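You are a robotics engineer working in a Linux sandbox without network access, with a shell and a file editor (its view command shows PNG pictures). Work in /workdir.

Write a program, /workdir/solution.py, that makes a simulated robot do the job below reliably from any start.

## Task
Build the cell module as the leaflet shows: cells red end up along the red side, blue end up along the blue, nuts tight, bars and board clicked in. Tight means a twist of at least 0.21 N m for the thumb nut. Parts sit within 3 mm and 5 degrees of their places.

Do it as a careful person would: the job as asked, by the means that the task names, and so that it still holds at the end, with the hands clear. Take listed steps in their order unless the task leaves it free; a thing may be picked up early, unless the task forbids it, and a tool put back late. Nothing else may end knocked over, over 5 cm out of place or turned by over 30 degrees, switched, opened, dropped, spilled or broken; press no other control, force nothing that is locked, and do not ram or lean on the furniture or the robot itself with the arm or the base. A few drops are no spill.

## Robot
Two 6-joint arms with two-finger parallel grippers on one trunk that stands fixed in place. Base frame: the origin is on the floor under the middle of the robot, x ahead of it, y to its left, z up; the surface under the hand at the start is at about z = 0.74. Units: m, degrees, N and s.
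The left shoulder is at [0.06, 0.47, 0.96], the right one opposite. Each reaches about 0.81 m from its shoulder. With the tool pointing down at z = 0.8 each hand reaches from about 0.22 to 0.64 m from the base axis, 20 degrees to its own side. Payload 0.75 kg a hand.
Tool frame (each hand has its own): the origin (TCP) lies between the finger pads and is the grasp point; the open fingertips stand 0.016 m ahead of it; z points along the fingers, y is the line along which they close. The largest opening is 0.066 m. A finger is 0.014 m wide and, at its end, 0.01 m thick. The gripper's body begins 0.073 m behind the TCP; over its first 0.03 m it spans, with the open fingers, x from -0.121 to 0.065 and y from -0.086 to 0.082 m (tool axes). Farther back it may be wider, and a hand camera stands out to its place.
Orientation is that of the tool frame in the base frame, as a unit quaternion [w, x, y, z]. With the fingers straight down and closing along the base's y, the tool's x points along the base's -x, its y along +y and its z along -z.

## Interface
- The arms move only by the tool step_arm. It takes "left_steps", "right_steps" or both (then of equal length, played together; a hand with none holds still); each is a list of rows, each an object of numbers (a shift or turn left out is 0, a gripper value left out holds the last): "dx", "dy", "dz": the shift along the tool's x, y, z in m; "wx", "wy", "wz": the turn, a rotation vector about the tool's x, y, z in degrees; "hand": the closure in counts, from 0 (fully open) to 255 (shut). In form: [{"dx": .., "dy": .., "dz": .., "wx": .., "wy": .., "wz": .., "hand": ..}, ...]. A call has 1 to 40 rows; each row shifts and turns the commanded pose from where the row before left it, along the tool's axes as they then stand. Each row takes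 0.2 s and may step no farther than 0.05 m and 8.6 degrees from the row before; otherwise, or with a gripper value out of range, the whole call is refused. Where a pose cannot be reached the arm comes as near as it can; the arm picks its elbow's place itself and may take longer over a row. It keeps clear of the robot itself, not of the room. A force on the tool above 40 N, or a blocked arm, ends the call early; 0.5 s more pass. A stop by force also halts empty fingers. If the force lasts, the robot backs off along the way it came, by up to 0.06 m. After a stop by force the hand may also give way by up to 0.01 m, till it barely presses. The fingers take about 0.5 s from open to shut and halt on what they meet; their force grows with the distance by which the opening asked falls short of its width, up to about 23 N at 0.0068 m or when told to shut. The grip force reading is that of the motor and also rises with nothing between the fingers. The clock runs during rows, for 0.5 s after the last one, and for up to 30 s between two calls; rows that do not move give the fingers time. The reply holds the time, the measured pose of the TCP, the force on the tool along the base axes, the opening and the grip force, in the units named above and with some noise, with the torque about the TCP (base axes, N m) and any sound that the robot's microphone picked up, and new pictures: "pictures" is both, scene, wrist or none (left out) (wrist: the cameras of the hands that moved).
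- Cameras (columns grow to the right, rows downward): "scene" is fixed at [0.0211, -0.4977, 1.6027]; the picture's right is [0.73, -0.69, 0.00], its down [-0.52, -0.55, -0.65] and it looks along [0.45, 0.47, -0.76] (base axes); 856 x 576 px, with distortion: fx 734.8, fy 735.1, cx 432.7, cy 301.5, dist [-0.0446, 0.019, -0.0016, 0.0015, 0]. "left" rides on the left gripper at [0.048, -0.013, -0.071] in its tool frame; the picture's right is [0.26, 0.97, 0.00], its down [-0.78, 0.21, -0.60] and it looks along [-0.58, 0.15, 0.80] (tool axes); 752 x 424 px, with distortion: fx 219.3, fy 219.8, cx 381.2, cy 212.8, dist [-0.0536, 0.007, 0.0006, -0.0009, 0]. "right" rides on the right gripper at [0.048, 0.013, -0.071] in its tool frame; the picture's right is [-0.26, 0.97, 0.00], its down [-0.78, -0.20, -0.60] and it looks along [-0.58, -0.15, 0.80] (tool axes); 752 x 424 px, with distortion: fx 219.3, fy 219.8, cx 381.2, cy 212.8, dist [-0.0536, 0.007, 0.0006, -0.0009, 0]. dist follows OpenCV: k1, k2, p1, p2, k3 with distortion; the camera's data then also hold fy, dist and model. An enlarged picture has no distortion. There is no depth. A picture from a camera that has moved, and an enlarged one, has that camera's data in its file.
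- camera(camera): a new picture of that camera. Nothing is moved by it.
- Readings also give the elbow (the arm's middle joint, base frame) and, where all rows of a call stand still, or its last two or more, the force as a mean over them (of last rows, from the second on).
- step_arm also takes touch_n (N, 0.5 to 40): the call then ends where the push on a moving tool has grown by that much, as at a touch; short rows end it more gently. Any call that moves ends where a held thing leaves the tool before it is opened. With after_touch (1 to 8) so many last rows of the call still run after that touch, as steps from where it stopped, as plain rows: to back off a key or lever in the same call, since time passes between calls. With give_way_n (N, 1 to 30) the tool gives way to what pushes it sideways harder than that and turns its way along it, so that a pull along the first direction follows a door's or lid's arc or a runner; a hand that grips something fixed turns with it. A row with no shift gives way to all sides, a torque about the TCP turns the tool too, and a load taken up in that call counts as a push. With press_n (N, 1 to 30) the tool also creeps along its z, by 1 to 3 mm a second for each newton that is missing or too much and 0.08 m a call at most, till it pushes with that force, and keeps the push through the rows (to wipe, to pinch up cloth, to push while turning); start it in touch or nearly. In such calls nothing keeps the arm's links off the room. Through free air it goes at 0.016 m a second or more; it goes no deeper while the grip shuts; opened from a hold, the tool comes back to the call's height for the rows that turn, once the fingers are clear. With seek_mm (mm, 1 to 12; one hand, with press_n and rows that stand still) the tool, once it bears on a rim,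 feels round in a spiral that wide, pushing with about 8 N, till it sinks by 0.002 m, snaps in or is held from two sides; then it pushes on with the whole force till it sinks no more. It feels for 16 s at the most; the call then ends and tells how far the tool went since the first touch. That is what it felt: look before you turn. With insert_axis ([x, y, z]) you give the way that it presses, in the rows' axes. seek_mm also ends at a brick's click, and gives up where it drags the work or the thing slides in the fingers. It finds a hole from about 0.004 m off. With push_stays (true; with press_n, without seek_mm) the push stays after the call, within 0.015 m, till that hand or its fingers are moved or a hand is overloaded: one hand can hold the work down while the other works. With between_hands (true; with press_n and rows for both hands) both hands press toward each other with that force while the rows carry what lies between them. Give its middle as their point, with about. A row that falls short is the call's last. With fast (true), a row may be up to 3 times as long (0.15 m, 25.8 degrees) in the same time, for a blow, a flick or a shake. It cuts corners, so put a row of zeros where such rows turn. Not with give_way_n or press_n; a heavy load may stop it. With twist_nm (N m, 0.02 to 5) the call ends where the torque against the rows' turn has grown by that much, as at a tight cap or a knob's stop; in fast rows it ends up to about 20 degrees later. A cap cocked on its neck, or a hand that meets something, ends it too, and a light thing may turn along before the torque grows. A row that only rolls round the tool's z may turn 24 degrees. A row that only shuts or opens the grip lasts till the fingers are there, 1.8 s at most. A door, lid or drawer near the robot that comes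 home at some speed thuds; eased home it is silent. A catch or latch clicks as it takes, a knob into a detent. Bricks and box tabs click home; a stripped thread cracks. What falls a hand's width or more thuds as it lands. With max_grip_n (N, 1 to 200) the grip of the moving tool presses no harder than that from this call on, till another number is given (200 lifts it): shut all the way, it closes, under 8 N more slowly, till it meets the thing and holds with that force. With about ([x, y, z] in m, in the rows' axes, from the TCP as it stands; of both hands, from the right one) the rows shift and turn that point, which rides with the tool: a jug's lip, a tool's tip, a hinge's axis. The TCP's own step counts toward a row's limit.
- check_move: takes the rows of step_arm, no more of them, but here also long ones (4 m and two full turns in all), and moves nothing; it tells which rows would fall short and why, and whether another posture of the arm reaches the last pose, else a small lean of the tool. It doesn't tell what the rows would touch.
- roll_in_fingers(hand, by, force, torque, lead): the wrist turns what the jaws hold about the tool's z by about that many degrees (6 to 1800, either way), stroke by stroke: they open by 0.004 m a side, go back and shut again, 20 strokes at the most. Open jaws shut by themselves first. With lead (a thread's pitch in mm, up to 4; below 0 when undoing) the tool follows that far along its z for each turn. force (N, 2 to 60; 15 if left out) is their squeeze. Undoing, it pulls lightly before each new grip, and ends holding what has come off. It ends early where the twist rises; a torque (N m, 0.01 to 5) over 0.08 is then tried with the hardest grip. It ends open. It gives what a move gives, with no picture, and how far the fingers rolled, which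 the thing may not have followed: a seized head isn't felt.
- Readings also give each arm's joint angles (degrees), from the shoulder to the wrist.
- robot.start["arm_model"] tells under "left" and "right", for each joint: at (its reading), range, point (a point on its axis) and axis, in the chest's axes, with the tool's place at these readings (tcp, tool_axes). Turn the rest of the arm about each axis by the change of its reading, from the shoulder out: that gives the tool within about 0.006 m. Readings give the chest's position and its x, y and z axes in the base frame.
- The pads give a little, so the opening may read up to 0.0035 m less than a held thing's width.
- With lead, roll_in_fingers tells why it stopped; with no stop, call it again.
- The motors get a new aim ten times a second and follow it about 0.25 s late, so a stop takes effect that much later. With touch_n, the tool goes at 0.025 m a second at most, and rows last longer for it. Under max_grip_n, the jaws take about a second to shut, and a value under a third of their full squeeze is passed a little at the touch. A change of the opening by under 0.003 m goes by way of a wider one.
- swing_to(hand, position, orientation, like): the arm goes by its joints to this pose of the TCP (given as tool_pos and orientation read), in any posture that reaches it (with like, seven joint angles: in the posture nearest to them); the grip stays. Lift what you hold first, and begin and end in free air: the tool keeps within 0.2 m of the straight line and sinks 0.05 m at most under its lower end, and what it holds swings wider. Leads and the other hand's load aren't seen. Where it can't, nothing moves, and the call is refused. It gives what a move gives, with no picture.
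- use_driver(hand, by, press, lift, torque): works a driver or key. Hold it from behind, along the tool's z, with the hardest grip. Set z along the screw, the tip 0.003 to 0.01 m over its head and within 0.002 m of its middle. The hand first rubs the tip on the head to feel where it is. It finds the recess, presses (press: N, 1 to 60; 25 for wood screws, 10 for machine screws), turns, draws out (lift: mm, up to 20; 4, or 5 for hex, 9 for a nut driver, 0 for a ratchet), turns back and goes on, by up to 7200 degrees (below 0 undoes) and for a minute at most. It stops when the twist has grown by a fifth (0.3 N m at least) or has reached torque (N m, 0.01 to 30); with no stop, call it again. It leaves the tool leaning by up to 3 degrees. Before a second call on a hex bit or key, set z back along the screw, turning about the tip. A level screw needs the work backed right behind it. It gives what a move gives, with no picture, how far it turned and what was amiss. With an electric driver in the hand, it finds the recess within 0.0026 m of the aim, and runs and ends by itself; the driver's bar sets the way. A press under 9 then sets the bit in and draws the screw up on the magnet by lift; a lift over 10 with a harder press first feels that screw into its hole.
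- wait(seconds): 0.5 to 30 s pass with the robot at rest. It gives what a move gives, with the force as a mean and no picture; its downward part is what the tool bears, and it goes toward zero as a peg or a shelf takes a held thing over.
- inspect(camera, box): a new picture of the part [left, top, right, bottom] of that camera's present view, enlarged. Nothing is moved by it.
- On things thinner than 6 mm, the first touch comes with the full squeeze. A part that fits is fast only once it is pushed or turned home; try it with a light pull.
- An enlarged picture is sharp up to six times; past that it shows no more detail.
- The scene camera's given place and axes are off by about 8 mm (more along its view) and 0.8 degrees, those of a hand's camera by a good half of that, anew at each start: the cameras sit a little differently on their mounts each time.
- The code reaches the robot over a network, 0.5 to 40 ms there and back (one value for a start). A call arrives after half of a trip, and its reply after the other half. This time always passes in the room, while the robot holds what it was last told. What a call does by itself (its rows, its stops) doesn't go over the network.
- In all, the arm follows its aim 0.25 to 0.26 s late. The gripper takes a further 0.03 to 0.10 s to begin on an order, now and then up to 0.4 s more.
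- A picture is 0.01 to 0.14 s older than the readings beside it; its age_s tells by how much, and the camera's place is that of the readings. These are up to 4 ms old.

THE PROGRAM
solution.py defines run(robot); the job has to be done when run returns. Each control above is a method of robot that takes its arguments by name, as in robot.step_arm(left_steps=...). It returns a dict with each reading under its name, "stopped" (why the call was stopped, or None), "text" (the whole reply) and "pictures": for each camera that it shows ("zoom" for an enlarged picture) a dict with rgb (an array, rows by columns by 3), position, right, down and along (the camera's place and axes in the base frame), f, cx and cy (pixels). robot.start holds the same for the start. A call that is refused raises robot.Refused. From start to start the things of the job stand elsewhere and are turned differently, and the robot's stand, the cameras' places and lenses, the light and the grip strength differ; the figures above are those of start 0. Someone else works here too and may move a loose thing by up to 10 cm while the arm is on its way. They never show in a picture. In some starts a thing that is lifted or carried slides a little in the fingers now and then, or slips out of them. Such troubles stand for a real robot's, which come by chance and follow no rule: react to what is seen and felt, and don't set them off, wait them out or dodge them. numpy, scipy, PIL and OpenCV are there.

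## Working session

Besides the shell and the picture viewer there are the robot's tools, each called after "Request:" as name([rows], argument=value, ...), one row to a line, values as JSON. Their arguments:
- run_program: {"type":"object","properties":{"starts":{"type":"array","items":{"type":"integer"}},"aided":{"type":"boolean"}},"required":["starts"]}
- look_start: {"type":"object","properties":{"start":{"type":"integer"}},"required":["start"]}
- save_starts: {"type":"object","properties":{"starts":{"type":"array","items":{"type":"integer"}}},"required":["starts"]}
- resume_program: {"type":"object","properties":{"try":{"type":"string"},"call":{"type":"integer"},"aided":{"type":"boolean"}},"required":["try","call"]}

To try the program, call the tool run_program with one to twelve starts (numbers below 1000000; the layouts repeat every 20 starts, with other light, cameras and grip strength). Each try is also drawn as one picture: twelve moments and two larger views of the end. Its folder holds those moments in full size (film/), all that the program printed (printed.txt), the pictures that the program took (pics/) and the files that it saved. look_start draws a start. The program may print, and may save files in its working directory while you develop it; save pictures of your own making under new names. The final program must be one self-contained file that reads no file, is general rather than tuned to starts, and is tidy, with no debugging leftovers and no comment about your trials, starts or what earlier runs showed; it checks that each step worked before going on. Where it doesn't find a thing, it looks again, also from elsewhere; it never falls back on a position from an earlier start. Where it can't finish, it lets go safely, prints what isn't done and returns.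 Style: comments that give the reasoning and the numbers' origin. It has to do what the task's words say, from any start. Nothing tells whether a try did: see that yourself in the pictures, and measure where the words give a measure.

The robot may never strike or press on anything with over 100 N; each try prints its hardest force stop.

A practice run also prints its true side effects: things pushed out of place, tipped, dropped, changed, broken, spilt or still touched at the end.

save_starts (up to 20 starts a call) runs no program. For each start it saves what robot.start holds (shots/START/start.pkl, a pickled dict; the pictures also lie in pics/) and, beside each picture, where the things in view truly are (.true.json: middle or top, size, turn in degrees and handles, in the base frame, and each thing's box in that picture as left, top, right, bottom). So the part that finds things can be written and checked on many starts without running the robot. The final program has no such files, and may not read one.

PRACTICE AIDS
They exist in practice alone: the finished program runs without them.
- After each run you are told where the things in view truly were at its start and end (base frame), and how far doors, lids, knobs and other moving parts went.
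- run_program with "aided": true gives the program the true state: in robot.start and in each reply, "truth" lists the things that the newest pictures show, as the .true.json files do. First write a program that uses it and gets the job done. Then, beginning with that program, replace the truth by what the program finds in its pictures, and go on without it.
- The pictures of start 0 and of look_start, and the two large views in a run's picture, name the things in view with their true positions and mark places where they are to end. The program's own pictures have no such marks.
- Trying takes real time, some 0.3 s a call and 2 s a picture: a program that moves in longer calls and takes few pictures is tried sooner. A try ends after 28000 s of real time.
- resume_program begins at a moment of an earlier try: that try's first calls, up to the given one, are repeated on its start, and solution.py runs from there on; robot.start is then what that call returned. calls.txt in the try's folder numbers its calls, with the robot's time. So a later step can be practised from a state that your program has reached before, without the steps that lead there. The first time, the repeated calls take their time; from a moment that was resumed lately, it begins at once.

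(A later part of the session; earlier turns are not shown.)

```bash
cd /workdir; cat src/p3_view.py src/p4_kin.py
```

```text
# ---------------------------------------------------------------- pictures

# Each colour as a mean and a spread of (log red/green, log blue/green, log brightness), all taken
# against the bare table in the same picture, which cancels exposure and colour cast.
LOOKS = np.array([
    [0.00, 0.00, -0.12, 0.03, 0.035, 0.24],   # WOOD
    [0.82, 0.05, -0.58, 0.25, 0.10, 0.38],    # RED
    [-0.35, 0.56, -0.60, 0.16, 0.13, 0.38],   # BLUE
    [0.11, -0.58, -0.28, 0.10, 0.16, 0.40],   # GOLD
    [-0.61, -0.33, -1.10, 0.16, 0.16, 0.35],  # GREEN
    [-0.25, 0.25, -0.48, 0.06, 0.07, 0.28],   # PAD
    [-0.04, 0.14, -1.35, 0.09, 0.11, 0.38],   # BLACK
    [-0.05, 0.15, -0.80, 0.06, 0.07, 0.32],   # SLATE
    [-0.05, 0.14, -0.72, 0.06, 0.07, 0.36],   # GREY
    [-0.06, 0.13, 0.02, 0.06, 0.07, 0.35],    # METAL
    [-0.05, 0.10, 0.08, 0.05, 0.05, 0.20],    # WHITE
    [0.32, -0.18, -0.50, 0.18, 0.16, 0.40],   # COPPER
    [-0.04, 0.13, -0.85, 0.08, 0.10, 0.30],   # DOT
    [0.00, 0.00, 0.00, 1.00, 1.00, 1.00],     # HIDDEN: shaded recesses, never matched
    [0.25, -0.80, -1.35, 0.12, 0.35, 0.38],   # BORE: the hole in a nut, matched at its rim alone
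], np.float32)
_CONTRAST = norm((LOOKS[:, None, :3] - LOOKS[:, :3]) / np.hypot(LOOKS[:, None, 3:], LOOKS[:, 3:]), axis=2)
DISTINCT = _CONTRAST > 1.3
DISTINCT[HIDDEN] = DISTINCT[:, HIDDEN] = False


def features(rgb):
    logs = np.log(np.maximum(rgb, 0) + 0.06)
    return np.stack([logs[..., 0] - logs[..., 1], logs[..., 2] - logs[..., 1],
                     np.log(np.maximum(rgb.mean(-1), 0) + 0.06) - 0.058], -1)


def unlikeness(feats, colours):
    look = LOOKS[colours]
    return np.square((feats - look[..., :3]) / look[..., 3:]).sum(-1)


def likeness(feats, colours):
    """1 for a pixel that looks just like the colour, 0.5 at about three spreads from it."""
    return 1 / (1 + np.square(unlikeness(feats, colours) / 9))


class View:
    """One picture as a pinhole camera that stands where the map has the hand's camera."""

    def __init__(self, picture, camera):
        self.camera, self.pose = camera, camera.pose
        self.f, self.centre = picture["f"], np.array([picture["cx"], picture["cy"]])
        self.rgb = np.asarray(picture["rgb"])
        self.size = np.array(self.rgb.shape[1::-1])
        self.free = np.ones(self.rgb.shape[:2], np.uint8)
        if picture.get("dist") is not None:
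            k = np.array([[self.f, 0, self.centre[0]], [0, self.f, self.centre[1]], [0, 0, 1]])
            lens = k.copy()
            lens[1, 1] = picture["fy"]
            maps = cv2.initUndistortRectifyMap(lens, np.asarray(picture["dist"], float), None, k,
                                               tuple(self.size), cv2.CV_32FC1)
            self.rgb = cv2.remap(self.rgb, *maps, cv2.INTER_CUBIC)
        self.wood = np.ones(3, np.float32)
        self.maps, self.backdrop = {}, []

    @property
    def eye(self):
        return self.pose[:3, 3]

    def depth(self, points):
        return (points - self.eye) @ self.pose[:3, 2]

    def scale(self, point):
        """Pixels to the metre at this point."""
        return self.f / max(self.depth(point), 0.03)

    def project(self, points):
        local = (np.asarray(points) - self.eye) @ self.pose[:3, :3]
        return self.centre + self.f * local[..., :2] / np.maximum(local[..., 2:], 5 * MM)

    def rays(self, pixels):
        flat = (np.asarray(pixels) - self.centre) / self.f
        return unit(np.concatenate([flat, np.ones(flat.shape[:-1] + (1,))], -1) @ self.pose[:3, :3].T)

    def onto(self, pixels, height):
        rays = self.rays(pixels)
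        return self.eye + rays * (height - self.eye[2]) / np.minimum(rays[..., 2:], -1e-3)

    def shows(self, pixels):
        at = np.clip(np.rint(pixels), 0, self.size - 1).astype(int)
        inside = ((pixels > 2) & (pixels < self.size - 3)).all(-1)
        return inside & (self.free[at[..., 1], at[..., 0]] > 0)

    def sees(self, points):
        return self.shows(self.project(points)) & (self.depth(points) > 0.02)

    def colours(self, pixels):
        """Colours at a 2-D array of pixels, relative to the table's."""
        at = np.ascontiguousarray(pixels, np.float32)
        return cv2.remap(self.rgb, at, None, cv2.INTER_LINEAR, borderMode=cv2.BORDER_REPLICATE) / self.wood

    def rate(self, points, colours, blur):
        """How much the picture, blurred by so many pixels, has these colours at these points.
        What it doesn't show counts as undecided."""
        if not self.maps:
            small = cv2.resize(self.rgb, None, fx=0.5, fy=0.5, interpolation=cv2.INTER_AREA)
            feats = features(small / self.wood)
            off = np.stack([unlikeness(feats, c) for c in range(HIDDEN)], -1)
            maps = np.exp((off.min(-1, keepdims=True) - off) / 8) / (1 + np.square(off / 12))
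            maps[cv2.resize(self.free, small.shape[1::-1], interpolation=cv2.INTER_NEAREST) == 0] = 0.3
            maps[[0, -1]] = maps[:, [0, -1]] = 0.3
            self.maps[0] = maps
        level = int(np.clip(np.rint(np.log2(max(blur, 1))), 0, 3))
        if level not in self.maps:
            widened = cv2.dilate(self.maps[0], cv2.getStructuringElement(cv2.MORPH_ELLIPSE, (2 * level + 1,) * 2))
            self.maps[level] = cv2.GaussianBlur(widened, (0, 0), 2 ** level / 2.5)
        maps = self.maps[level]
        at = np.clip(self.project(points) / 2 + 0.25, 0, np.array(maps.shape[1::-1]) - 1).astype(np.int32)
        return maps[at[..., 1], at[..., 0], colours]

    def mask(self, points, where=True):
        """Rule out the pixels behind the convex hull of these points, or some of them."""
        pixels, hull = np.clip(self.project(points), -2e4, 2e4), np.zeros_like(self.free)
        cv2.fillConvexPoly(hull, cv2.convexHull(np.rint(pixels).astype(np.int32)), 1)
        self.free[(hull > 0) & where] = 0

    def balance(self, fallback):
        """Take the table's colour from the warm, bright pixels that look at the work area."""
        grid = np.stack(np.meshgrid(*(np.arange(4, n - 4, 6) for n in self.size)), -1).reshape(-1, 2)
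        spot = self.onto(grid, TABLE)
        keep = self.shows(grid) & (np.abs(spot[:, :2] - [0.46, 0]) < [0.24, 0.58]).all(1)
        rgb = self.rgb[grid[keep, 1], grid[keep, 0]].astype(np.float32) + 1
        red, blue = rgb[:, 0] / rgb[:, 1], rgb[:, 2] / rgb[:, 1]
        rgb = rgb[(red > 0.98) & (red < 1.3) & (blue > 0.65) & (blue < 0.96) & (rgb[:, 1] > 70)]
        enough = len(rgb) > 150
        self.wood = np.median(rgb[rgb[:, 1] >= np.percentile(rgb[:, 1], 40)], 0) if enough else fallback
        return self.wood


class Solid:
    """A shape at a pose."""

    def __init__(self, shape, where):
        self.shape, self.pose = shape, where

    @property
    def middle(self):
        return apply(self.pose, self.shape.middle)

    def distance(self, points):
        return self.shape.distance(apply(inv(self.pose), points))


def first_hits(solids, eye, rays):
    """Distance and colour of what each ray meets first; the table is taken to lie behind all."""
    depth, colour = np.full(len(rays), np.inf), np.full(len(rays), WOOD)
    for solid in solids:
        to = solid.middle - eye
        k = np.flatnonzero(np.square(rays @ to) > to @ to - solid.shape.radius ** 2)
        if len(k):
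            d, c = solid.shape.cast(apply(inv(solid.pose), eye), rays[k] @ solid.pose[:3, :3])
            nearer = d < depth[k]
            depth[k[nearer]], colour[k[nearer]] = d[nearer], c[nearer]
    return depth, colour


class Outline:
    """The visible edges of one solid that have a clearly different colour on either side."""

    def __init__(self, view, solid, others):
        self.view, self.solid = view, solid
        points, tangents = solid.shape.edges_from(apply(inv(solid.pose), view.eye))
        world = apply(solid.pose, points)
        # Faces seen at a grazing angle mirror the table, so edges that run away from the eye are left out.
        facing = np.abs((unit(world - view.eye) @ solid.pose[:3, :3] * tangents).sum(1)) < 0.93
        k = np.flatnonzero(view.sees(world) & facing)
        depth = first_hits([solid] + others, view.eye, unit(world[k] - view.eye))[0]
        k = k[depth > norm(world[k] - view.eye, axis=1) - 0.6 * MM]
        pixels = view.project(world[k])
        along = unit(view.project(world[k] + 0.1 * MM * tangents[k] @ solid.pose[:3, :3].T) - pixels)
        normals = np.c_[along[:, 1], -along[:, 0]]
        probes = pixels[:, None] + np.array([-2.6, -0.5, 0.5, 2.6])[:, None] * normals[:, None]
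        seen = first_hits([solid] + others, view.eye, view.rays(probes.reshape(-1, 2)))[1].reshape(-1, 4)
        good = (seen[:, 0] == seen[:, 1]) & (seen[:, 2] == seen[:, 3]) & DISTINCT[seen[:, 1], seen[:, 2]]
        self.points, self.normals, self.colours = points[k[good]], normals[good], seen[good, 1:3]
        self.found, self.weights = pixels[good], np.zeros(good.sum())
        self.crosswise = np.abs(tangents[k[good], 0]) < 0.5

    def match(self, reach):
        """Seek each edge along its normal, up to reach pixels from where it should lie."""
        view = self.view
        pixels = view.project(apply(self.solid.pose, self.points))
        steps = np.arange(-reach - 3, reach + 4)
        line = pixels[:, None] + steps[:, None] * self.normals[:, None]
        along = self.normals[:, None, ::-1] * [0.7, -0.7]
        rgb = (view.colours(line + along) + view.colours(line - along)) / 2
        before, after = features((rgb[:, :-6] + rgb[:, 1:-5]) / 2), features((rgb[:, 5:-1] + rgb[:, 6:]) / 2)
        a, b = self.colours[:, :1], self.colours[:, 1:]
        # What should be table may as well be floor, shadow or an arm, so it need not look like wood.
        fits = (np.maximum(likeness(before, a), 0.4 * (a == WOOD))
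                * np.maximum(likeness(after, b), 0.4 * (b == WOOD)))
        scale = np.hypot(LOOKS[a, 3:], LOOKS[b, 3:])
        wanted = (LOOKS[b, :3] - LOOKS[a, :3]) / scale
        change = ((after - before) / scale * wanted).sum(-1) / np.square(wanted).sum(-1)
        steep = norm(rgb[:, 4:-2] - rgb[:, 2:-4], axis=2)
        score = fits * np.clip(change / 0.7, 0, 1) * np.minimum(steep / 0.12, 1) * view.shows(line[:, 3:-3])
        best = (score * (1 + 0.3 * np.sqrt(steep)) / (1 + 0.5 * np.square(steps[3:-3] / reach))).argmax(1)
        rows = np.arange(len(pixels))
        near = rgb[rows[:, None], best[:, None] + np.arange(7)]
        slope = np.square(np.maximum((np.diff(near, axis=1) * (near[:, 5:6] - near[:, 1:2])).sum(-1), 0))
        offset = steps[best] + slope @ (np.arange(6) + 0.5) / (slope.sum(1) + 1e-12)
        self.found = pixels + offset[:, None] * self.normals
        self.weights = np.where(score[rows, best] > 0.2, score[rows, best], 0)

    def misses(self):
        """Pixel error of each edge, with its derivatives by a nudge of the solid."""
        view = self.view
        world = apply(self.solid.pose, self.points)
        pixels = view.project(world)
        slant = ((pixels - view.centre) * self.normals).sum(1)
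        grad = np.c_[view.f * self.normals, -slant] @ view.pose[:3, :3].T / view.depth(world)[:, None]
        return (((self.found - pixels) * self.normals).sum(1),
                np.c_[grad, np.cross(world - self.solid.pose[:3, 3], grad)])

    def agreement(self, which=slice(None)):
        """The share of the edges that were found within 1.5 pixels or about half a millimetre."""
        if not len(self.points):
            return 0.0
        near = max(1.5, 0.55 * MM * self.view.scale(apply(self.solid.pose, self.points.mean(0))))
        return np.mean(((self.weights > 0) & (np.abs(self.misses()[0]) < near))[which])


FEWEST_EDGES = 12


def fit(view, solid, doubt, others, outline_type=Outline, guess=None):
    """Move the solid within its doubt till its edges lie on the picture's.

    Returns the outline, and the picture's evidence on the nudge from the solid's first pose as an
    information matrix and vector."""
    home, basis = solid.pose, root(doubt)
    if guess is not None:
        x = np.linalg.lstsq(basis, gap(guess, home), rcond=None)[0]
    else:
        x = align(view, solid, basis, others) if outline_type is Outline else np.zeros(6)
    solid.pose = nudged(home, basis @ x)
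    for reach in (8, 4, 3, 2) if outline_type is Outline else (40, 25, 14, 8, 4, 3, 2):
        if reach in (40, 8, 3):
            outline = outline_type(view, solid, others)
        if len(outline.points) < FEWEST_EDGES:
            return outline, np.zeros((6, 6)), np.zeros(6)
        outline.match(reach)
        for width in (0.6 * reach, 0.35 * reach, 0.25 * reach):
            miss, jacobian = outline.misses()
            w = outline.weights / (1 + np.square(miss / max(width, 0.6)))
            # Neighbouring edge points err alike, so a solid counts as 40 points at most.
            w *= 40 / max(outline.weights.sum(), 40) / max(0.15 * reach, 0.45) ** 2
            information = jacobian.T @ (jacobian * w[:, None])
            evidence = jacobian.T @ (w * miss) + information @ basis @ x
            x = np.linalg.solve(np.eye(6) + basis.T @ information @ basis, basis.T @ evidence)
            solid.pose = nudged(home, basis @ x)
    return outline, information, evidence


class Swatches:
    """Some visible points well inside each colour of a solid and of the table round it."""

    def __init__(self, solid, others, eye, count, ground=True):
        rng = np.random.default_rng(0)
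        edges = solid.shape.points[solid.shape.tints != HIDDEN]
        near = apply(solid.pose, edges[rng.integers(len(edges), size=400)])
        rays = unit(near + rng.normal(0, 5 * MM, near.shape) - eye)
        depth, colour = first_hits([solid], eye, rays)
        keep = (first_hits(others, eye, rays)[0] >= depth) & (colour != HIDDEN) & (ground | (colour != WOOD))
        depth = np.where(colour == WOOD, norm(near - eye, axis=1), depth)
        points, colour = (eye + rays * depth[:, None])[keep], colour[keep]
        # The vivid colours come in stripes only 3 mm wide; the others leave more room.
        margin = np.where((colour >= RED) & (colour <= PAD), 0.7 * MM, 1.6 * MM)
        steep = np.zeros(len(points), bool)
        for step in (1, 1, 1), (1, -1, -1), (-1, 1, -1), (-1, -1, 1):
            depth, beside = first_hits([solid], eye, unit(points + np.outer(margin, step) - eye))
            colour[beside != colour] = HIDDEN
            steep |= (beside != WOOD) & (np.abs(depth - norm(points - eye, axis=1)) > 4 * margin)
        groups = [np.flatnonzero(colour == c)[:count] for c in range(HIDDEN) if (colour == c).sum() > 2]
        k = np.concatenate(groups + [np.zeros(0, int)])
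        self.points, self.colours, self.grazed = points[k], colour[k], steep[k]
        member = self.colours[:, None] == np.unique(self.colours)
        self.means = member / np.maximum(member.sum(0), 1)

    def score(self, rates):
        """Every colour has to be there, so their shares count by their geometric mean."""
        return np.exp(np.log(rates @ self.means + 0.02).sum(-1) / max(self.means.shape[1], 2))

    def merit(self, view):
        """The score over the points that a picture shows; grazed ones may mirror the table, and can be left out."""
        rates, shown, merits = view.rate(self.points, self.colours, 1), view.sees(self.points), []
        for counted in (shown, shown & ~self.grazed):
            weights = self.means * counted[:, None]
            weights = weights[:, np.count_nonzero(weights, axis=0) > 2]
            merits += [np.exp(np.log(rates @ weights / weights.sum(0) + 0.02).mean())] if weights.size else []
        return max(merits, default=0.5)


def align(view, solid, basis, others):
    """Rough search by colour, for errors too large for the edges: it draws nudges from the doubt,
    keeps the best, and draws again round them. Returns the best in units of the basis."""
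    rng = np.random.default_rng(0)
    mean, width = np.zeros(6), np.eye(6) * 1.2
    reach = (norm(basis[:3]) + solid.shape.radius * norm(basis[3:])) * view.scale(solid.middle)
    if reach < 3:
        return mean
    swatches = Swatches(solid, others, view.eye, 30)
    arms = (swatches.points - solid.pose[:3, 3]).T
    for blur, draws in ((4, int(np.clip(reach ** 2, 1500, 30000))), (2, 500), (1, 400), (1, 300))[int(reach < 10):]:
        x = mean + rng.normal(size=(draws, 6)) @ width.T
        d = x @ basis.T
        moved = (Rotation.from_rotvec(d[:, 3:]).as_matrix() @ arms).transpose(0, 2, 1)
        score = swatches.score(view.rate(moved + solid.pose[:3, 3] + d[:, None, :3], swatches.colours, blur))
        best = x[np.argsort(0.006 * np.square(x).sum(1) - score)[:16]]
        mean = best[:4].mean(0) if blur < 4 else best[0]
        width = root(np.cov(best.T) * 0.7 + np.eye(6) * (blur / reach) ** 2)
    return mean


# ---------------------------------------------------------------- the arms' geometry

# Read off robot.start["arm_model"]: each joint's axis, and its place in the frame of the one before.
AXES = (2, 1, 1, 2, 1, 2)
LINKS = ((0, 0, 0), (0, 0, 0), (0.05955, 0, 0.3), (0, 0, 0.2), (0, 0, 0.1), (0, 0, 0.1047))
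HAND = 0.095
UPPER_ARM, FOREARM, WRIST_TO_TCP = np.hypot(0.05955, 0.3), 0.3, 0.1047 + HAND
ELBOW_CRANK = np.arctan2(0.05955, 0.3)
DOWN = np.diag([-1.0, 1.0, -1.0])
WIDEST = 0.066
# The fingertips' middle lies this far towards the camera from the tool's axis, as the pictures show.
FINGER_X = 3.4 * MM
HAND_BODY = list(itertools.product((-0.121, 0.065), (-0.086, 0.082), (-0.073, -0.2)))


def frames(q):
    """The frames of the six joints and of the tool, from the shoulder."""
    m, out = np.eye(4), []
    for angle, axis, link in zip(q, AXES, LINKS):
        m = m @ pose(turn(angle * EYE[axis]), link)
        out.append(m)
    return out + [m @ shift(z=HAND)]


def angles(tool):
    """The joint angles, elbow up, for tool poses given from the shoulder; nan beyond reach."""
    x, y, z = np.moveaxis(tool[..., :3, 3] - WRIST_TO_TCP * tool[..., :3, 2], -1, 0)
    cosine = (x * x + y * y + z * z - UPPER_ARM ** 2 - FOREARM ** 2) / (2 * UPPER_ARM * FOREARM)
    bend, swing = np.arccos(np.where(np.abs(cosine) <= 1, cosine, np.nan)), np.arctan2(y, x)
    lift = np.arctan2(np.hypot(x, y), z) - np.arctan2(FOREARM * np.sin(bend), UPPER_ARM + FOREARM * cosine)
    sin, cos = np.sin(lift + bend), np.cos(lift + bend)
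    forearm = np.stack([cos * np.cos(swing), cos * np.sin(swing), -sin, -np.sin(swing), np.cos(swing), 0 * sin,
                        sin * np.cos(swing), sin * np.sin(swing), cos], -1)
    w = forearm.reshape(forearm.shape[:-1] + (3, 3)) @ tool[..., :3, :3]
    return np.stack([swing, lift - ELBOW_CRANK, bend + ELBOW_CRANK, np.arctan2(w[..., 1, 2], w[..., 0, 2]),
                     np.arccos(np.clip(w[..., 2, 2], -1, 1)), np.arctan2(w[..., 2, 1], -w[..., 2, 0])], -1)


def jacobian(links, point):
    """The nudge at a point of the hand for a turn of each joint."""
    axes = np.array([m[:3, axis] for m, axis in zip(links, AXES)])
    return np.c_[np.cross(axes, point - np.array([m[:3, 3] for m in links[:6]])), axes].T


def finger_hulls(opening, margin):
    """Corners of convex pieces that cover the fingers: each a wedge with a knuckle on the camera's side."""
    hulls = []
    for side in SIDES:
        hulls.append([(FINGER_X + s * (5 * MM + margin + 0.23 * back), side * (opening / 2 + y), 0.016 - back)
                      for back in (-1.5 * margin, 0.075) for s in SIDES
                      for y in (-0.75 * margin, MM + margin + 0.45 * max(back, 0))])
        hulls.append([(FINGER_X + x + margin, side * (opening / 2 + y), z) for y in (-0.5 * margin, 0.036)
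                      for x, z in ((0.019, -0.028), (0.027, -0.04), (0.028, -0.06), (0, -0.07), (-0.03, -0.06))])
    return hulls


class FingerOutline(Outline):
    """The edges near the open fingertips that the hand's own camera sees against the table."""

    def __init__(self, view, solid, others):
        self.view, self.solid = view, solid
        back, across = np.linspace(2, 24, 12), np.linspace(-3.5, 3.5, 8)
        half = WIDEST / 2 / MM
        lines = []
        for side in SIDES:
            lines += [(np.c_[-5 - 0.21 * back, side * half + 0 * back, 15 - back], (-1, -side, 0)),
                      (np.c_[5 + 0.21 * back, side * (half + 1 + 0.39 * back), 15 - back], (1, side, 0.5)),
                      (np.c_[across, side * half + 0 * across, 15 + 0 * across], (0, -side, 0.3))]
        lines = [(line * MM + (FINGER_X, 0, 0), np.array(outward) * MM) for line, outward in lines]
        normals = []
        for line, outward in lines:
            begin, end, out = view.project(apply(solid.pose, [line[0], line[-1], line[0] + outward]))
            normal = unit(end - begin)[::-1] * [1, -1]
            normals += [normal * np.sign(normal @ (out - begin))] * len(line)
        self.points, self.normals = np.concatenate([line for line, _ in lines]), np.array(normals)
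        self.colours = np.tile([BLACK, WOOD], (len(normals), 1))
```

```bash
cd /workdir; cat src/p5_map.py
```

```text
# ---------------------------------------------------------------- the map

class Body:
    """Anything that the map places: a pose in its parent's frame, with slots for that pose's error."""

    def __init__(self, parent, local):
        self.parent, self.local, self.slots = parent, local, None

    @property
    def pose(self):
        return self.local if self.parent is None else self.parent.pose @ self.local

    def correct(self, error):
        self.local = nudged(self.local, error)

    def leverage(self):
        """The nudge of this body for an error in each slot of the map."""
        rows, axes = np.zeros((6, Map.SLOTS)), EYE
        if self.parent is not None:
            above = self.parent.pose
            rows, axes = carry(self.pose[:3, 3] - above[:3, 3]) @ self.parent.leverage(), above[:3, :3]
        rows[:, self.slots] = both(axes)
        return rows


class Chain(Body):
    """An arm. Its tool is not where the motors say: each joint is off by a fixed angle and by one
    that grows with the load on it, and the shoulder stands a little shifted and tilted."""

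    # The task gives 2 to 6 degrees for the sum of them at the tool.
    DOUBT = spread(*[1.3 * DEG] * 3, *[2.5 * DEG] * 3, *[6 * MM] * 3, *[0.7 * DEG] * 2, 0.02, 0.02, 0.1, 0.1)

    def __init__(self, shoulder):
        super().__init__(None, np.eye(4))
        self.shoulder, self.errors, self.q = shoulder, np.zeros(15), np.zeros(6)

    def foot(self):
        return pose(turn([*self.errors[9:11], 0]), self.shoulder + self.errors[6:9])

    @staticmethod
    def load(q):
        """The lever of the hand's weight about the four joints that can bear it."""
        links = frames(q)
        return jacobian(links, apply(links[5], (-0.015, 0, 0)))[2, 1:5]

    def offsets(self, q):
        return self.errors[:6] + np.r_[0, self.errors[11:] * self.load(q), 0]

    def tool_at(self, q):
        return self.foot() @ frames(q + self.offsets(q))[-1]

    def angles_for(self, tool):
        q = angles(inv(self.foot()) @ tool)
        return None if np.isnan(q).any() else q - self.offsets(q - self.errors[:6])

    def place(self, q):
        self.q, self.local = q, self.tool_at(q)

    def correct(self, error):
        self.errors = self.errors + error
        self.place(self.q)

    def leverage(self):
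        foot, point = self.foot(), self.local[:3, 3]
        joints = jacobian([foot @ m for m in frames(self.q + self.offsets(self.q))], point)
        rows = np.zeros((6, Map.SLOTS))
        rows[:, self.slots] = np.c_[joints, carry(point - foot[:3, 3])[:, :5], joints[:, 1:5] * self.load(self.q)]
        return rows


class Part(Body, Solid):
    def __init__(self, kind, where):
        super().__init__(None, where)
        self.kind, self.shape = kind, SHAPES[kind]

    @property
    def base(self):
        """A seated top hides the holder, and stands in for it."""
        return self.parent if self.kind == "top" and isinstance(self.parent, Part) else self

    def snapshot(self):
        return Solid(self.shape, self.pose)


def flat_doubt(sideways, turned):
    """The doubt of a part that rests on something level."""
    return spread(sideways, sideways, 0.2 * MM, 0.1 * DEG, 0.1 * DEG, turned)


# The doubt of a first guess at a part in one of its rests, and at one that may lie at any slant.
LEVEL, SLANTED = flat_doubt(5 * MM, 4 * DEG), spread(5 * MM, 5 * MM, 8 * MM, *[10 * DEG] * 3)
UNSEEN, GONE, DOUBTFUL, THERE = range(4)


@functools.cache
def ways_to_lie(kind):
    """The rests of a kind, and after them slants some 22 degrees apart, for a part that leans on something."""
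    shape, ways, around = SHAPES[kind], list(RESTS[kind]), 2 * np.pi if kind == "top" else np.pi
    for tilt in np.linspace(0, np.pi, 9):
        count = 1 if kind in ROUND else int(np.sin(tilt) * around / (22 * DEG)) + 1
        for side in np.arange(count) * around / count:
            rest = pose(rx(tilt) @ rz(side))
            solid = Solid(shape, shift(z=-apply(rest, shape.points)[:, 2].min()) @ rest)
            seen = Swatches(solid, [], solid.middle + 0.4 * UP, 40)
            colour = max((colour for _, colour, _ in RESTS[kind]), key=list(seen.colours).count)
            points = apply(inv(solid.pose), seen.points[seen.colours == colour]) / MM
            if len(points):
                ways.append((solid.pose, colour, points[norm(points - points.mean(0), axis=1).argmin()]))
    return ways


class Map:
    """One Kalman filter over both arms' errors, the cameras' mounts and the poses of all parts,
    so that every picture both calibrates the arm and places the parts that it shows."""

    SLOTS = 240
    AREA = np.array([[0.2, -0.64], [0.84, 0.64]])

    def __init__(self):
        self.doubt = np.zeros((self.SLOTS, self.SLOTS))
        self.bodies, self.suspects, self.templates, self.verdicts = [], [], {}, {}
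        # The kinds of which a part has been dropped or can't be found, and may lie anyhow.
        self.tumbled = set()

    def add(self, body, doubt):
        taken = [slot for b in self.bodies for slot in b.slots]
        body.slots = np.setdiff1d(np.arange(self.SLOTS), taken)[:len(doubt)]
        self.bodies.append(body)
        self.loosen(body, doubt, keep=0)
        return body

    def remove(self, body):
        self.bodies.remove(body)

    def loosen(self, body, doubt, keep=1.0):
        self.doubt[body.slots] *= keep
        self.doubt[:, body.slots] *= keep
        self.doubt[np.ix_(body.slots, body.slots)] += doubt

    def attach(self, part, parent, local, doubt):
        part.parent, part.local = parent, local
        self.loosen(part, doubt, keep=0)

    def parts(self, kind=None):
        found = [b for b in self.bodies if isinstance(b, Part) and kind in (None, b.kind) and b not in self.suspects]
        return sorted(found, key=lambda part: list(SHAPES).index(part.kind))

    def solids(self, but=()):
        return [part.snapshot() for part in self.parts() if part not in but]

    def between(self, body, camera):
        """Leverage on the pose of a body as a camera sees it."""
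        return body.leverage() - carry(body.pose[:3, 3] - camera.pose[:3, 3]) @ camera.leverage()

    def surprise(self, rows, information, evidence):
        """The square of how many spreads the map would have to move for this evidence."""
        doubt = rows @ self.doubt @ rows.T
        pull = np.linalg.solve(np.eye(len(rows)) + information @ doubt, evidence)
        return pull @ doubt @ pull

    def absorb(self, rows, information, evidence):
        cross = self.doubt @ rows.T
        gain = cross @ inv(np.eye(len(rows)) + information @ rows @ cross)
        error = gain @ evidence
        self.doubt -= gain @ information @ cross.T
        self.doubt = (self.doubt + self.doubt.T) / 2
        for body in self.bodies:
            body.correct(error[body.slots])

    def locate(self, view, part, new=False, strict=False):
        """Fit one part to the picture and learn from it, if enough of its edges and colours agree.
        Says whether it is THERE, GONE, DOUBTFUL or, with too little of it in view, UNSEEN."""
        solid, rows = part.snapshot(), self.between(part, view.camera)
        others = view.backdrop or self.solids(but=[part])
        if view.scale(solid.middle) > 1.4 / MM:
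            solid.shape = CLOSE_UPS.get(part.kind, part.shape)
        marks = apply(solid.pose, solid.shape.points[solid.shape.tints != HIDDEN][::3])
        screens = [p for p in self.parts() if p is not part and p.kind not in ("rack", "stand")]
        clear = first_hits(screens, view.eye, unit(marks - view.eye))[0] > norm(marks - view.eye, axis=1)
        shown = (view.sees(marks) & clear).mean()
        if shown < (0.15 if not new else 0.6 if solid.shape.radius > 0.08 else 0.75):
            return UNSEEN
        doubt = rows @ self.doubt @ rows.T + spread(*[0.5 * MM] * 3, *[0.3 * DEG] * 3)
        outline, information, evidence = self.best_fit(view, part, solid.shape, doubt, others)
        if len(outline.points) < FEWEST_EDGES:
            return UNSEEN
        solid = outline.solid
        if new and any(p.distance(solid.middle[None])[0] < 4 * MM for p in screens):
            return UNSEEN
        agreement, merit = outline.agreement(), Swatches(solid, others, view.eye, 30).merit(view)
        self.report(view, part, outline, agreement, shown, merit)
        strict = strict or new or self.uncertainty(view, part) > 0.012
        # A nut looks nearly the same either way up.
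        strict = strict or part.kind == "nut" and part.kind in self.tumbled and part.parent is None
        # A cell is often first seen among others, which spoils its colours; other parts lie on bare table.
        needed = 0.68 if new and part.kind != "cell" else 0.55 if strict else 0.35
        if agreement + max(merit - 0.75, 0) < (0.75 if strict else 0.6) or merit < needed:
            return UNSEEN if shown < 0.5 else GONE if agreement < 0.35 and merit < 0.4 else DOUBTFUL
        # The shapes are right to about 0.15 mm, which limits how well their size tells their distance.
        ray = solid.middle - view.eye
        blur = spread(*[0.1 * MM] * 3, *[0.15 * MM / solid.shape.radius] * 3)
        blur[:3, :3] += np.outer(ray, ray) * (0.2 * MM / solid.shape.radius) ** 2
        softer = inv(np.eye(6) + information @ blur)
        information, evidence = softer @ information, softer @ evidence
        # A first guess at a part's place, or a place that it has left, says nothing about the arm;
        # nor does the leaflet, whose print and lean are known only roughly.
        if part.kind == "leaflet":
            self.loosen(part, flat_doubt(0.01, 3 * DEG), keep=0)
            rows = part.leverage()
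        elif part.base.parent is None and (new or self.surprise(rows, information, evidence) > 25):
            self.loosen(part.base, flat_doubt(0.02, 10 * DEG))
        self.absorb(rows, information, evidence)
        view.pose = view.camera.pose
        return THERE

    @staticmethod
    def best_fit(view, part, shape, doubt, others):
        """A long part's long edges fit anywhere along it, and a row of like features fits one place along;
        so where the first fit leaves doubt, shifts along the part are tried as well."""
        best = outline, _, _ = fit(view, Solid(shape, part.pose), doubt, others)
        if part.kind not in LONG or part.base.parent is not None or outline.agreement() < 0.3:
            return best
        slips = [s * PITCHES[part.kind] for s in SIDES if part.kind in PITCHES and outline.agreement() < 0.95]
        if outline.crosswise.sum() > 5 and outline.agreement(outline.crosswise) < 0.4:
            slips += [s * slip * MM for slip in range(5, 31, 5) for s in SIDES]
        needed = outline.agreement() + (0.05 if part.kind in PITCHES else 0.12)
        for along in map(shift, slips):
            rival, information, evidence = fit(view, Solid(shape, part.pose @ along), doubt + flat_doubt(2 * MM, 0),
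                                               others, guess=outline.solid.pose @ along)
            if (len(rival.points) > 0.7 * len(outline.points) and rival.agreement() > needed
                    and rival.crosswise.sum() > 5 and rival.agreement(rival.crosswise) > 0.6):
                best = rival, information, evidence + information @ gap(part.pose @ along, part.pose)
                needed = rival.agreement()
                Map.report_slide(part, along, outline, rival)  # dev
        return best

    def seek(self, view, part, slide):
        """Look for a member of the module up to about twice slide from where the map has it, and
        take the rest of the module along. Returns whether it was found."""
        base, basis = part.base, root(flat_doubt(slide, 5 * slide))
        home, x = base.local, align(view, part.snapshot(), basis, self.solids(but=[part]))
        base.local = nudged(part.pose, basis @ x) @ inv(part.pose) @ home
        self.loosen(base, flat_doubt(9 * MM, 3 * DEG))
        found = self.locate(view, part) == THERE
        if not found:
            base.local = home
        return found

    def bare(self, view, solid):
        """Whether the picture shows nothing but table where a solid would stand, and 10 mm round it."""
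        steps = np.arange(-0.1, 0.1, 3 * MM)
        points = np.stack(np.meshgrid(solid.middle[0] + steps, solid.middle[1] + steps, TABLE), -1).reshape(-1, 3)
        points = points[solid.distance(points) < 0.01]
        hidden = first_hits(self.solids(), view.eye, unit(points - view.eye))[0] < np.inf
        points = points[view.sees(points) & ~hidden]
        share = (view.rate(points, WOOD, 2) > 0.25).mean() if len(points) else 1
        self.report_bare(share, len(points))
        return share > 0.75

    def report_bare(self, *args):
        pass

    def report(self, *args):
        pass

    def uncertainty(self, view, part):
        rows = self.between(part, view.camera)[:2]
        return np.sqrt(np.trace(rows @ self.doubt @ rows.T))

    def template(self, kind, way, towards):
        """Swatches of a resting part, for the nearest of a few directions from which it may be seen."""
        key = (kind, way, *towards)
        if key not in self.templates:
            solid = Solid(SHAPES[kind], ways_to_lie(kind)[way][0])
            eye = solid.middle + 0.4 * rz(towards[0] * 30 * DEG) @ ry(towards[1] * 15 * DEG) @ UP
            # A cell may stand in the rack, and the board in its stand, which hide their feet.
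            housed = way == 0 and kind in ("cell", "board")
            cover = [Solid(COLLAR, shift())] if housed else []
            self.templates[key] = Swatches(solid, cover, eye, 36 if kind == "rack" else 16, ground=not housed)
        return self.templates[key]

    def guesses(self, view, kind, way):
        """Poses at which the picture has the colours of this kind of part, the best first."""
        rest, colour, key = ways_to_lie(kind)[way]
        key, slanted = apply(rest, np.array(key) * MM), way >= len(RESTS[kind])
        upright = kind in ROUND and abs(rest[2, 2]) > 0.99
        step = (8 if kind == "rack" else 2 if upright else 4) * MM
        spots = np.stack(np.meshgrid(*(np.arange(a, b, step) for a, b in self.AREA.T), TABLE + key[2]), -1)
        spots = spots[view.sees(spots)]
        if slanted:
            spots = np.concatenate([spots, self.piled(spots)])
        blur = min(step, 3 * MM) * 0.8 * view.f / (view.eye[2] - TABLE)
        spots = spots[view.rate(spots, colour, blur) > 0.45]
        depth, behind = first_hits(self.solids(), view.eye, unit(spots - view.eye))
        spots = spots[(depth > norm(spots - view.eye, axis=1) + 4 * MM) & (behind != colour) & (behind != HIDDEN)]
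        to = unit(view.eye - spots)
        bins = np.rint(np.c_[np.arctan2(to[:, 1], to[:, 0]) / (30 * DEG), np.arccos(to[:, 2]) / (15 * DEG)])
        found = []
        for azimuth, slant in np.unique(bins, axis=0):
            here = spots[(bins == (azimuth, slant)).all(1)]
            for yaw in np.arange(0, 360, 360 if upright else 12 if slanted else 6):
                swatches, axes = self.template(kind, way, (round(azimuth - yaw / 30) % 12, slant)), rz(yaw * DEG)
                if colour not in swatches.colours:
                    continue
                points = here[:, None] + (swatches.points - key) @ axes.T
                scores = swatches.score(view.rate(points, swatches.colours, blur))
                found += [(scores[i], pose(axes, here[i] - axes @ key) @ rest)
                          for i in np.argsort(-scores)[:400 if upright else 4] if scores[i] > 0.45]
        kept = []
        for score, where in sorted(found, key=lambda guess: -guess[0]):
            middle = apply(where, SHAPES[kind].middle)
            if all(norm(middle - other) > 0.018 for other in kept):
                kept.append(middle)
                yield score, where if slanted else self.raised(kind, where, view)

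    def piled(self, spots):
        """Those of the spots that have a part under them, raised by its height there."""
        sky = np.array([0.5, 0, 50.0])
        rays = unit(spots - sky)
        depth = first_hits([p for p in self.parts() if p.kind != "leaflet"], sky, rays)[0]
        under = depth < np.inf
        return spots[under] + np.outer(sky[2] + rays[under, 2] * depth[under] - TABLE, UP)

    def ranked_guesses(self, view, kind):
        """Ways and poses of a part that may lie anyhow. Colours tell those apart poorly, so the likeliest are
        ranked by their edges. A slant is freer to fit than a rest, and has to do clearly better."""
        others, rests, ranked = self.solids(), len(RESTS[kind]), []
        for ways, doubt, handicap in ((range(rests), LEVEL, 0), (range(rests, len(ways_to_lie(kind))), SLANTED, 0.1)):
            if max(map(first, ranked), default=0) > 1.8:
                break
            found = [(score, way, where) for way in ways
                     for score, where in itertools.islice(self.guesses(view, kind, way), 2 if handicap else 4)]
            for _, way, where in sorted(found, key=first, reverse=True)[:16]:
                outline = fit(view, Solid(SHAPES[kind], where), doubt, others)[0]
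                solid = outline.solid
                sunk = TABLE - apply(solid.pose, solid.shape.points)[:, 2].min()
                if len(outline.points) >= FEWEST_EDGES and sunk < 0.012:
                    merit = Swatches(solid, others, view.eye, 30).merit(view)
                    ranked.append((outline.agreement() + merit - handicap, way, solid.pose))
        Map.report_ranked(ranked)  # dev
        return [guess[1:] for guess in sorted(ranked, key=first, reverse=True)]

    def discover(self, view, kind, fallen, unsettled):
        """Add the parts of this kind that the picture shows and the map lacks."""
        rests, failures = len(RESTS[kind]), collections.Counter()
        guesses = ((way, where) for way in range(rests if fallen else 1)
                   for _, where in itertools.takewhile(lambda _: failures[way] < 5, self.guesses(view, kind, way)))
        for way, where in self.ranked_guesses(view, kind) if kind in self.tumbled else guesses:
            middle = apply(where, SHAPES[kind].middle)[None]
            if any(p.distance(middle)[0] < (0.04 if p in unsettled and p.kind == kind else 4 * MM)
                   for p in self.parts() if p.kind not in ("rack", "stand")):
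                continue
            part = self.add(Part(kind, where), LEVEL if way < rests else SLANTED)
            part.score = 1
            self.tie(part, view)
            new = [part]
            if kind == "board" and way == 0 and self.lacks("stand"):
                new.append(self.add(Part("stand", shift(z=-6 * MM)), flat_doubt(MM, DEG)))
                new[1].parent = part
            if self.locate(view, part, new=True) == THERE:
                for other in new[1:]:
                    self.rebase(other, None)
            else:
                failures[way] += 1
                for body in new:
                    self.remove(body)
            if not self.lacks(kind):
                break

    def lacks(self, kind):
        return COUNTS[kind] - len(self.parts(kind))

    def rebase(self, part, parent):
        """Let a part ride with another parent, staying where it is and as well known as it is."""
        rows, where = part.leverage(), part.pose
        if parent is not None:
            rows = both(parent.pose[:3, :3].T) @ self.between(part, parent)
            where = inv(parent.pose) @ where
        part.parent, part.local = parent, where
        self.derive(part, rows, 0)

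    def derive(self, part, rows, own):
        cross = rows @ self.doubt
        self.doubt[part.slots], self.doubt[:, part.slots] = cross, cross.T
        self.doubt[np.ix_(part.slots, part.slots)] = own + cross @ rows.T

    def tie(self, part, view):
        """A new part was placed through the camera, so it shares the camera's errors on the table."""
        ray = part.pose[:3, 3] - view.eye
        onto = np.zeros((6, 6))
        onto[:3, :3], onto[5, 5] = EYE - np.outer(ray, UP) / ray[2], 1
        self.derive(part, onto @ carry(ray) @ view.camera.leverage(), self.doubt[np.ix_(part.slots, part.slots)])

    def raised(self, kind, where, view):
        """A cell that stands in the rack stands on its floor."""
        for rack in self.parts("rack") if kind == "cell" else ():
            if rack.distance(where[None, :3, 3])[0] < 2 * MM:
                ray = apply(where, (0, 0, CELL_LENGTH)) - view.eye
                return shift(*ray * RACK_FLOOR / ray[2]) @ where
        return where

    def study(self, view, fallen=False):
        """Check the known parts against a picture, large and unlike ones first, drop the loose ones
        that are gone, and add new ones. Returns the parts that it confirmed."""
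        self.verdicts = verdicts = {}
        tried = {}
        for part in 2 * self.parts():
            unsure = self.uncertainty(view, part)
            # While the camera is unsure by a good part of the cells' spacing, one could pass for another.
            vague = unsure > 0.012 and part.kind in ("cell", "stand")
            if not (vague or verdicts.get(part) == THERE or unsure > 0.6 * tried.get(part, np.inf)):
                verdicts[part], tried[part] = self.locate(view, part), unsure
        known = self.parts()
        unsettled = [part for part in known if self.uncertainty(view, part) > 0.008]
        # A part that doesn't fit stands aside, so that it can be found anew if it was shifted or misread.
        self.suspects = [part for part in known if verdicts.get(part) in (GONE, DOUBTFUL) and part.parent is None
                         and not any(other.parent is part for other in known)
                         and (part.kind not in ROUND or part not in unsettled)][:8]
        for kind in RESTS:
            if self.lacks(kind):
                self.discover(view, kind, fallen, unsettled)
            # The parts that are printed on the leaflet must not be taken for real ones.
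            if kind == "leaflet" and self.lacks(kind):
                self.suspects = [part for part in self.suspects if part.kind != kind]
        new = [part for part in self.parts() if part not in known]
        while self.suspects:
            part = self.suspects.pop()
            replaced = any(p.kind == part.kind and norm(p.middle - part.middle) < 0.02 for p in new)
            if replaced or self.lacks(part.kind) < 0 or verdicts[part] == GONE and part not in unsettled:
                self.remove(part)
        return new + [part for part in known if verdicts.get(part) == THERE]
```

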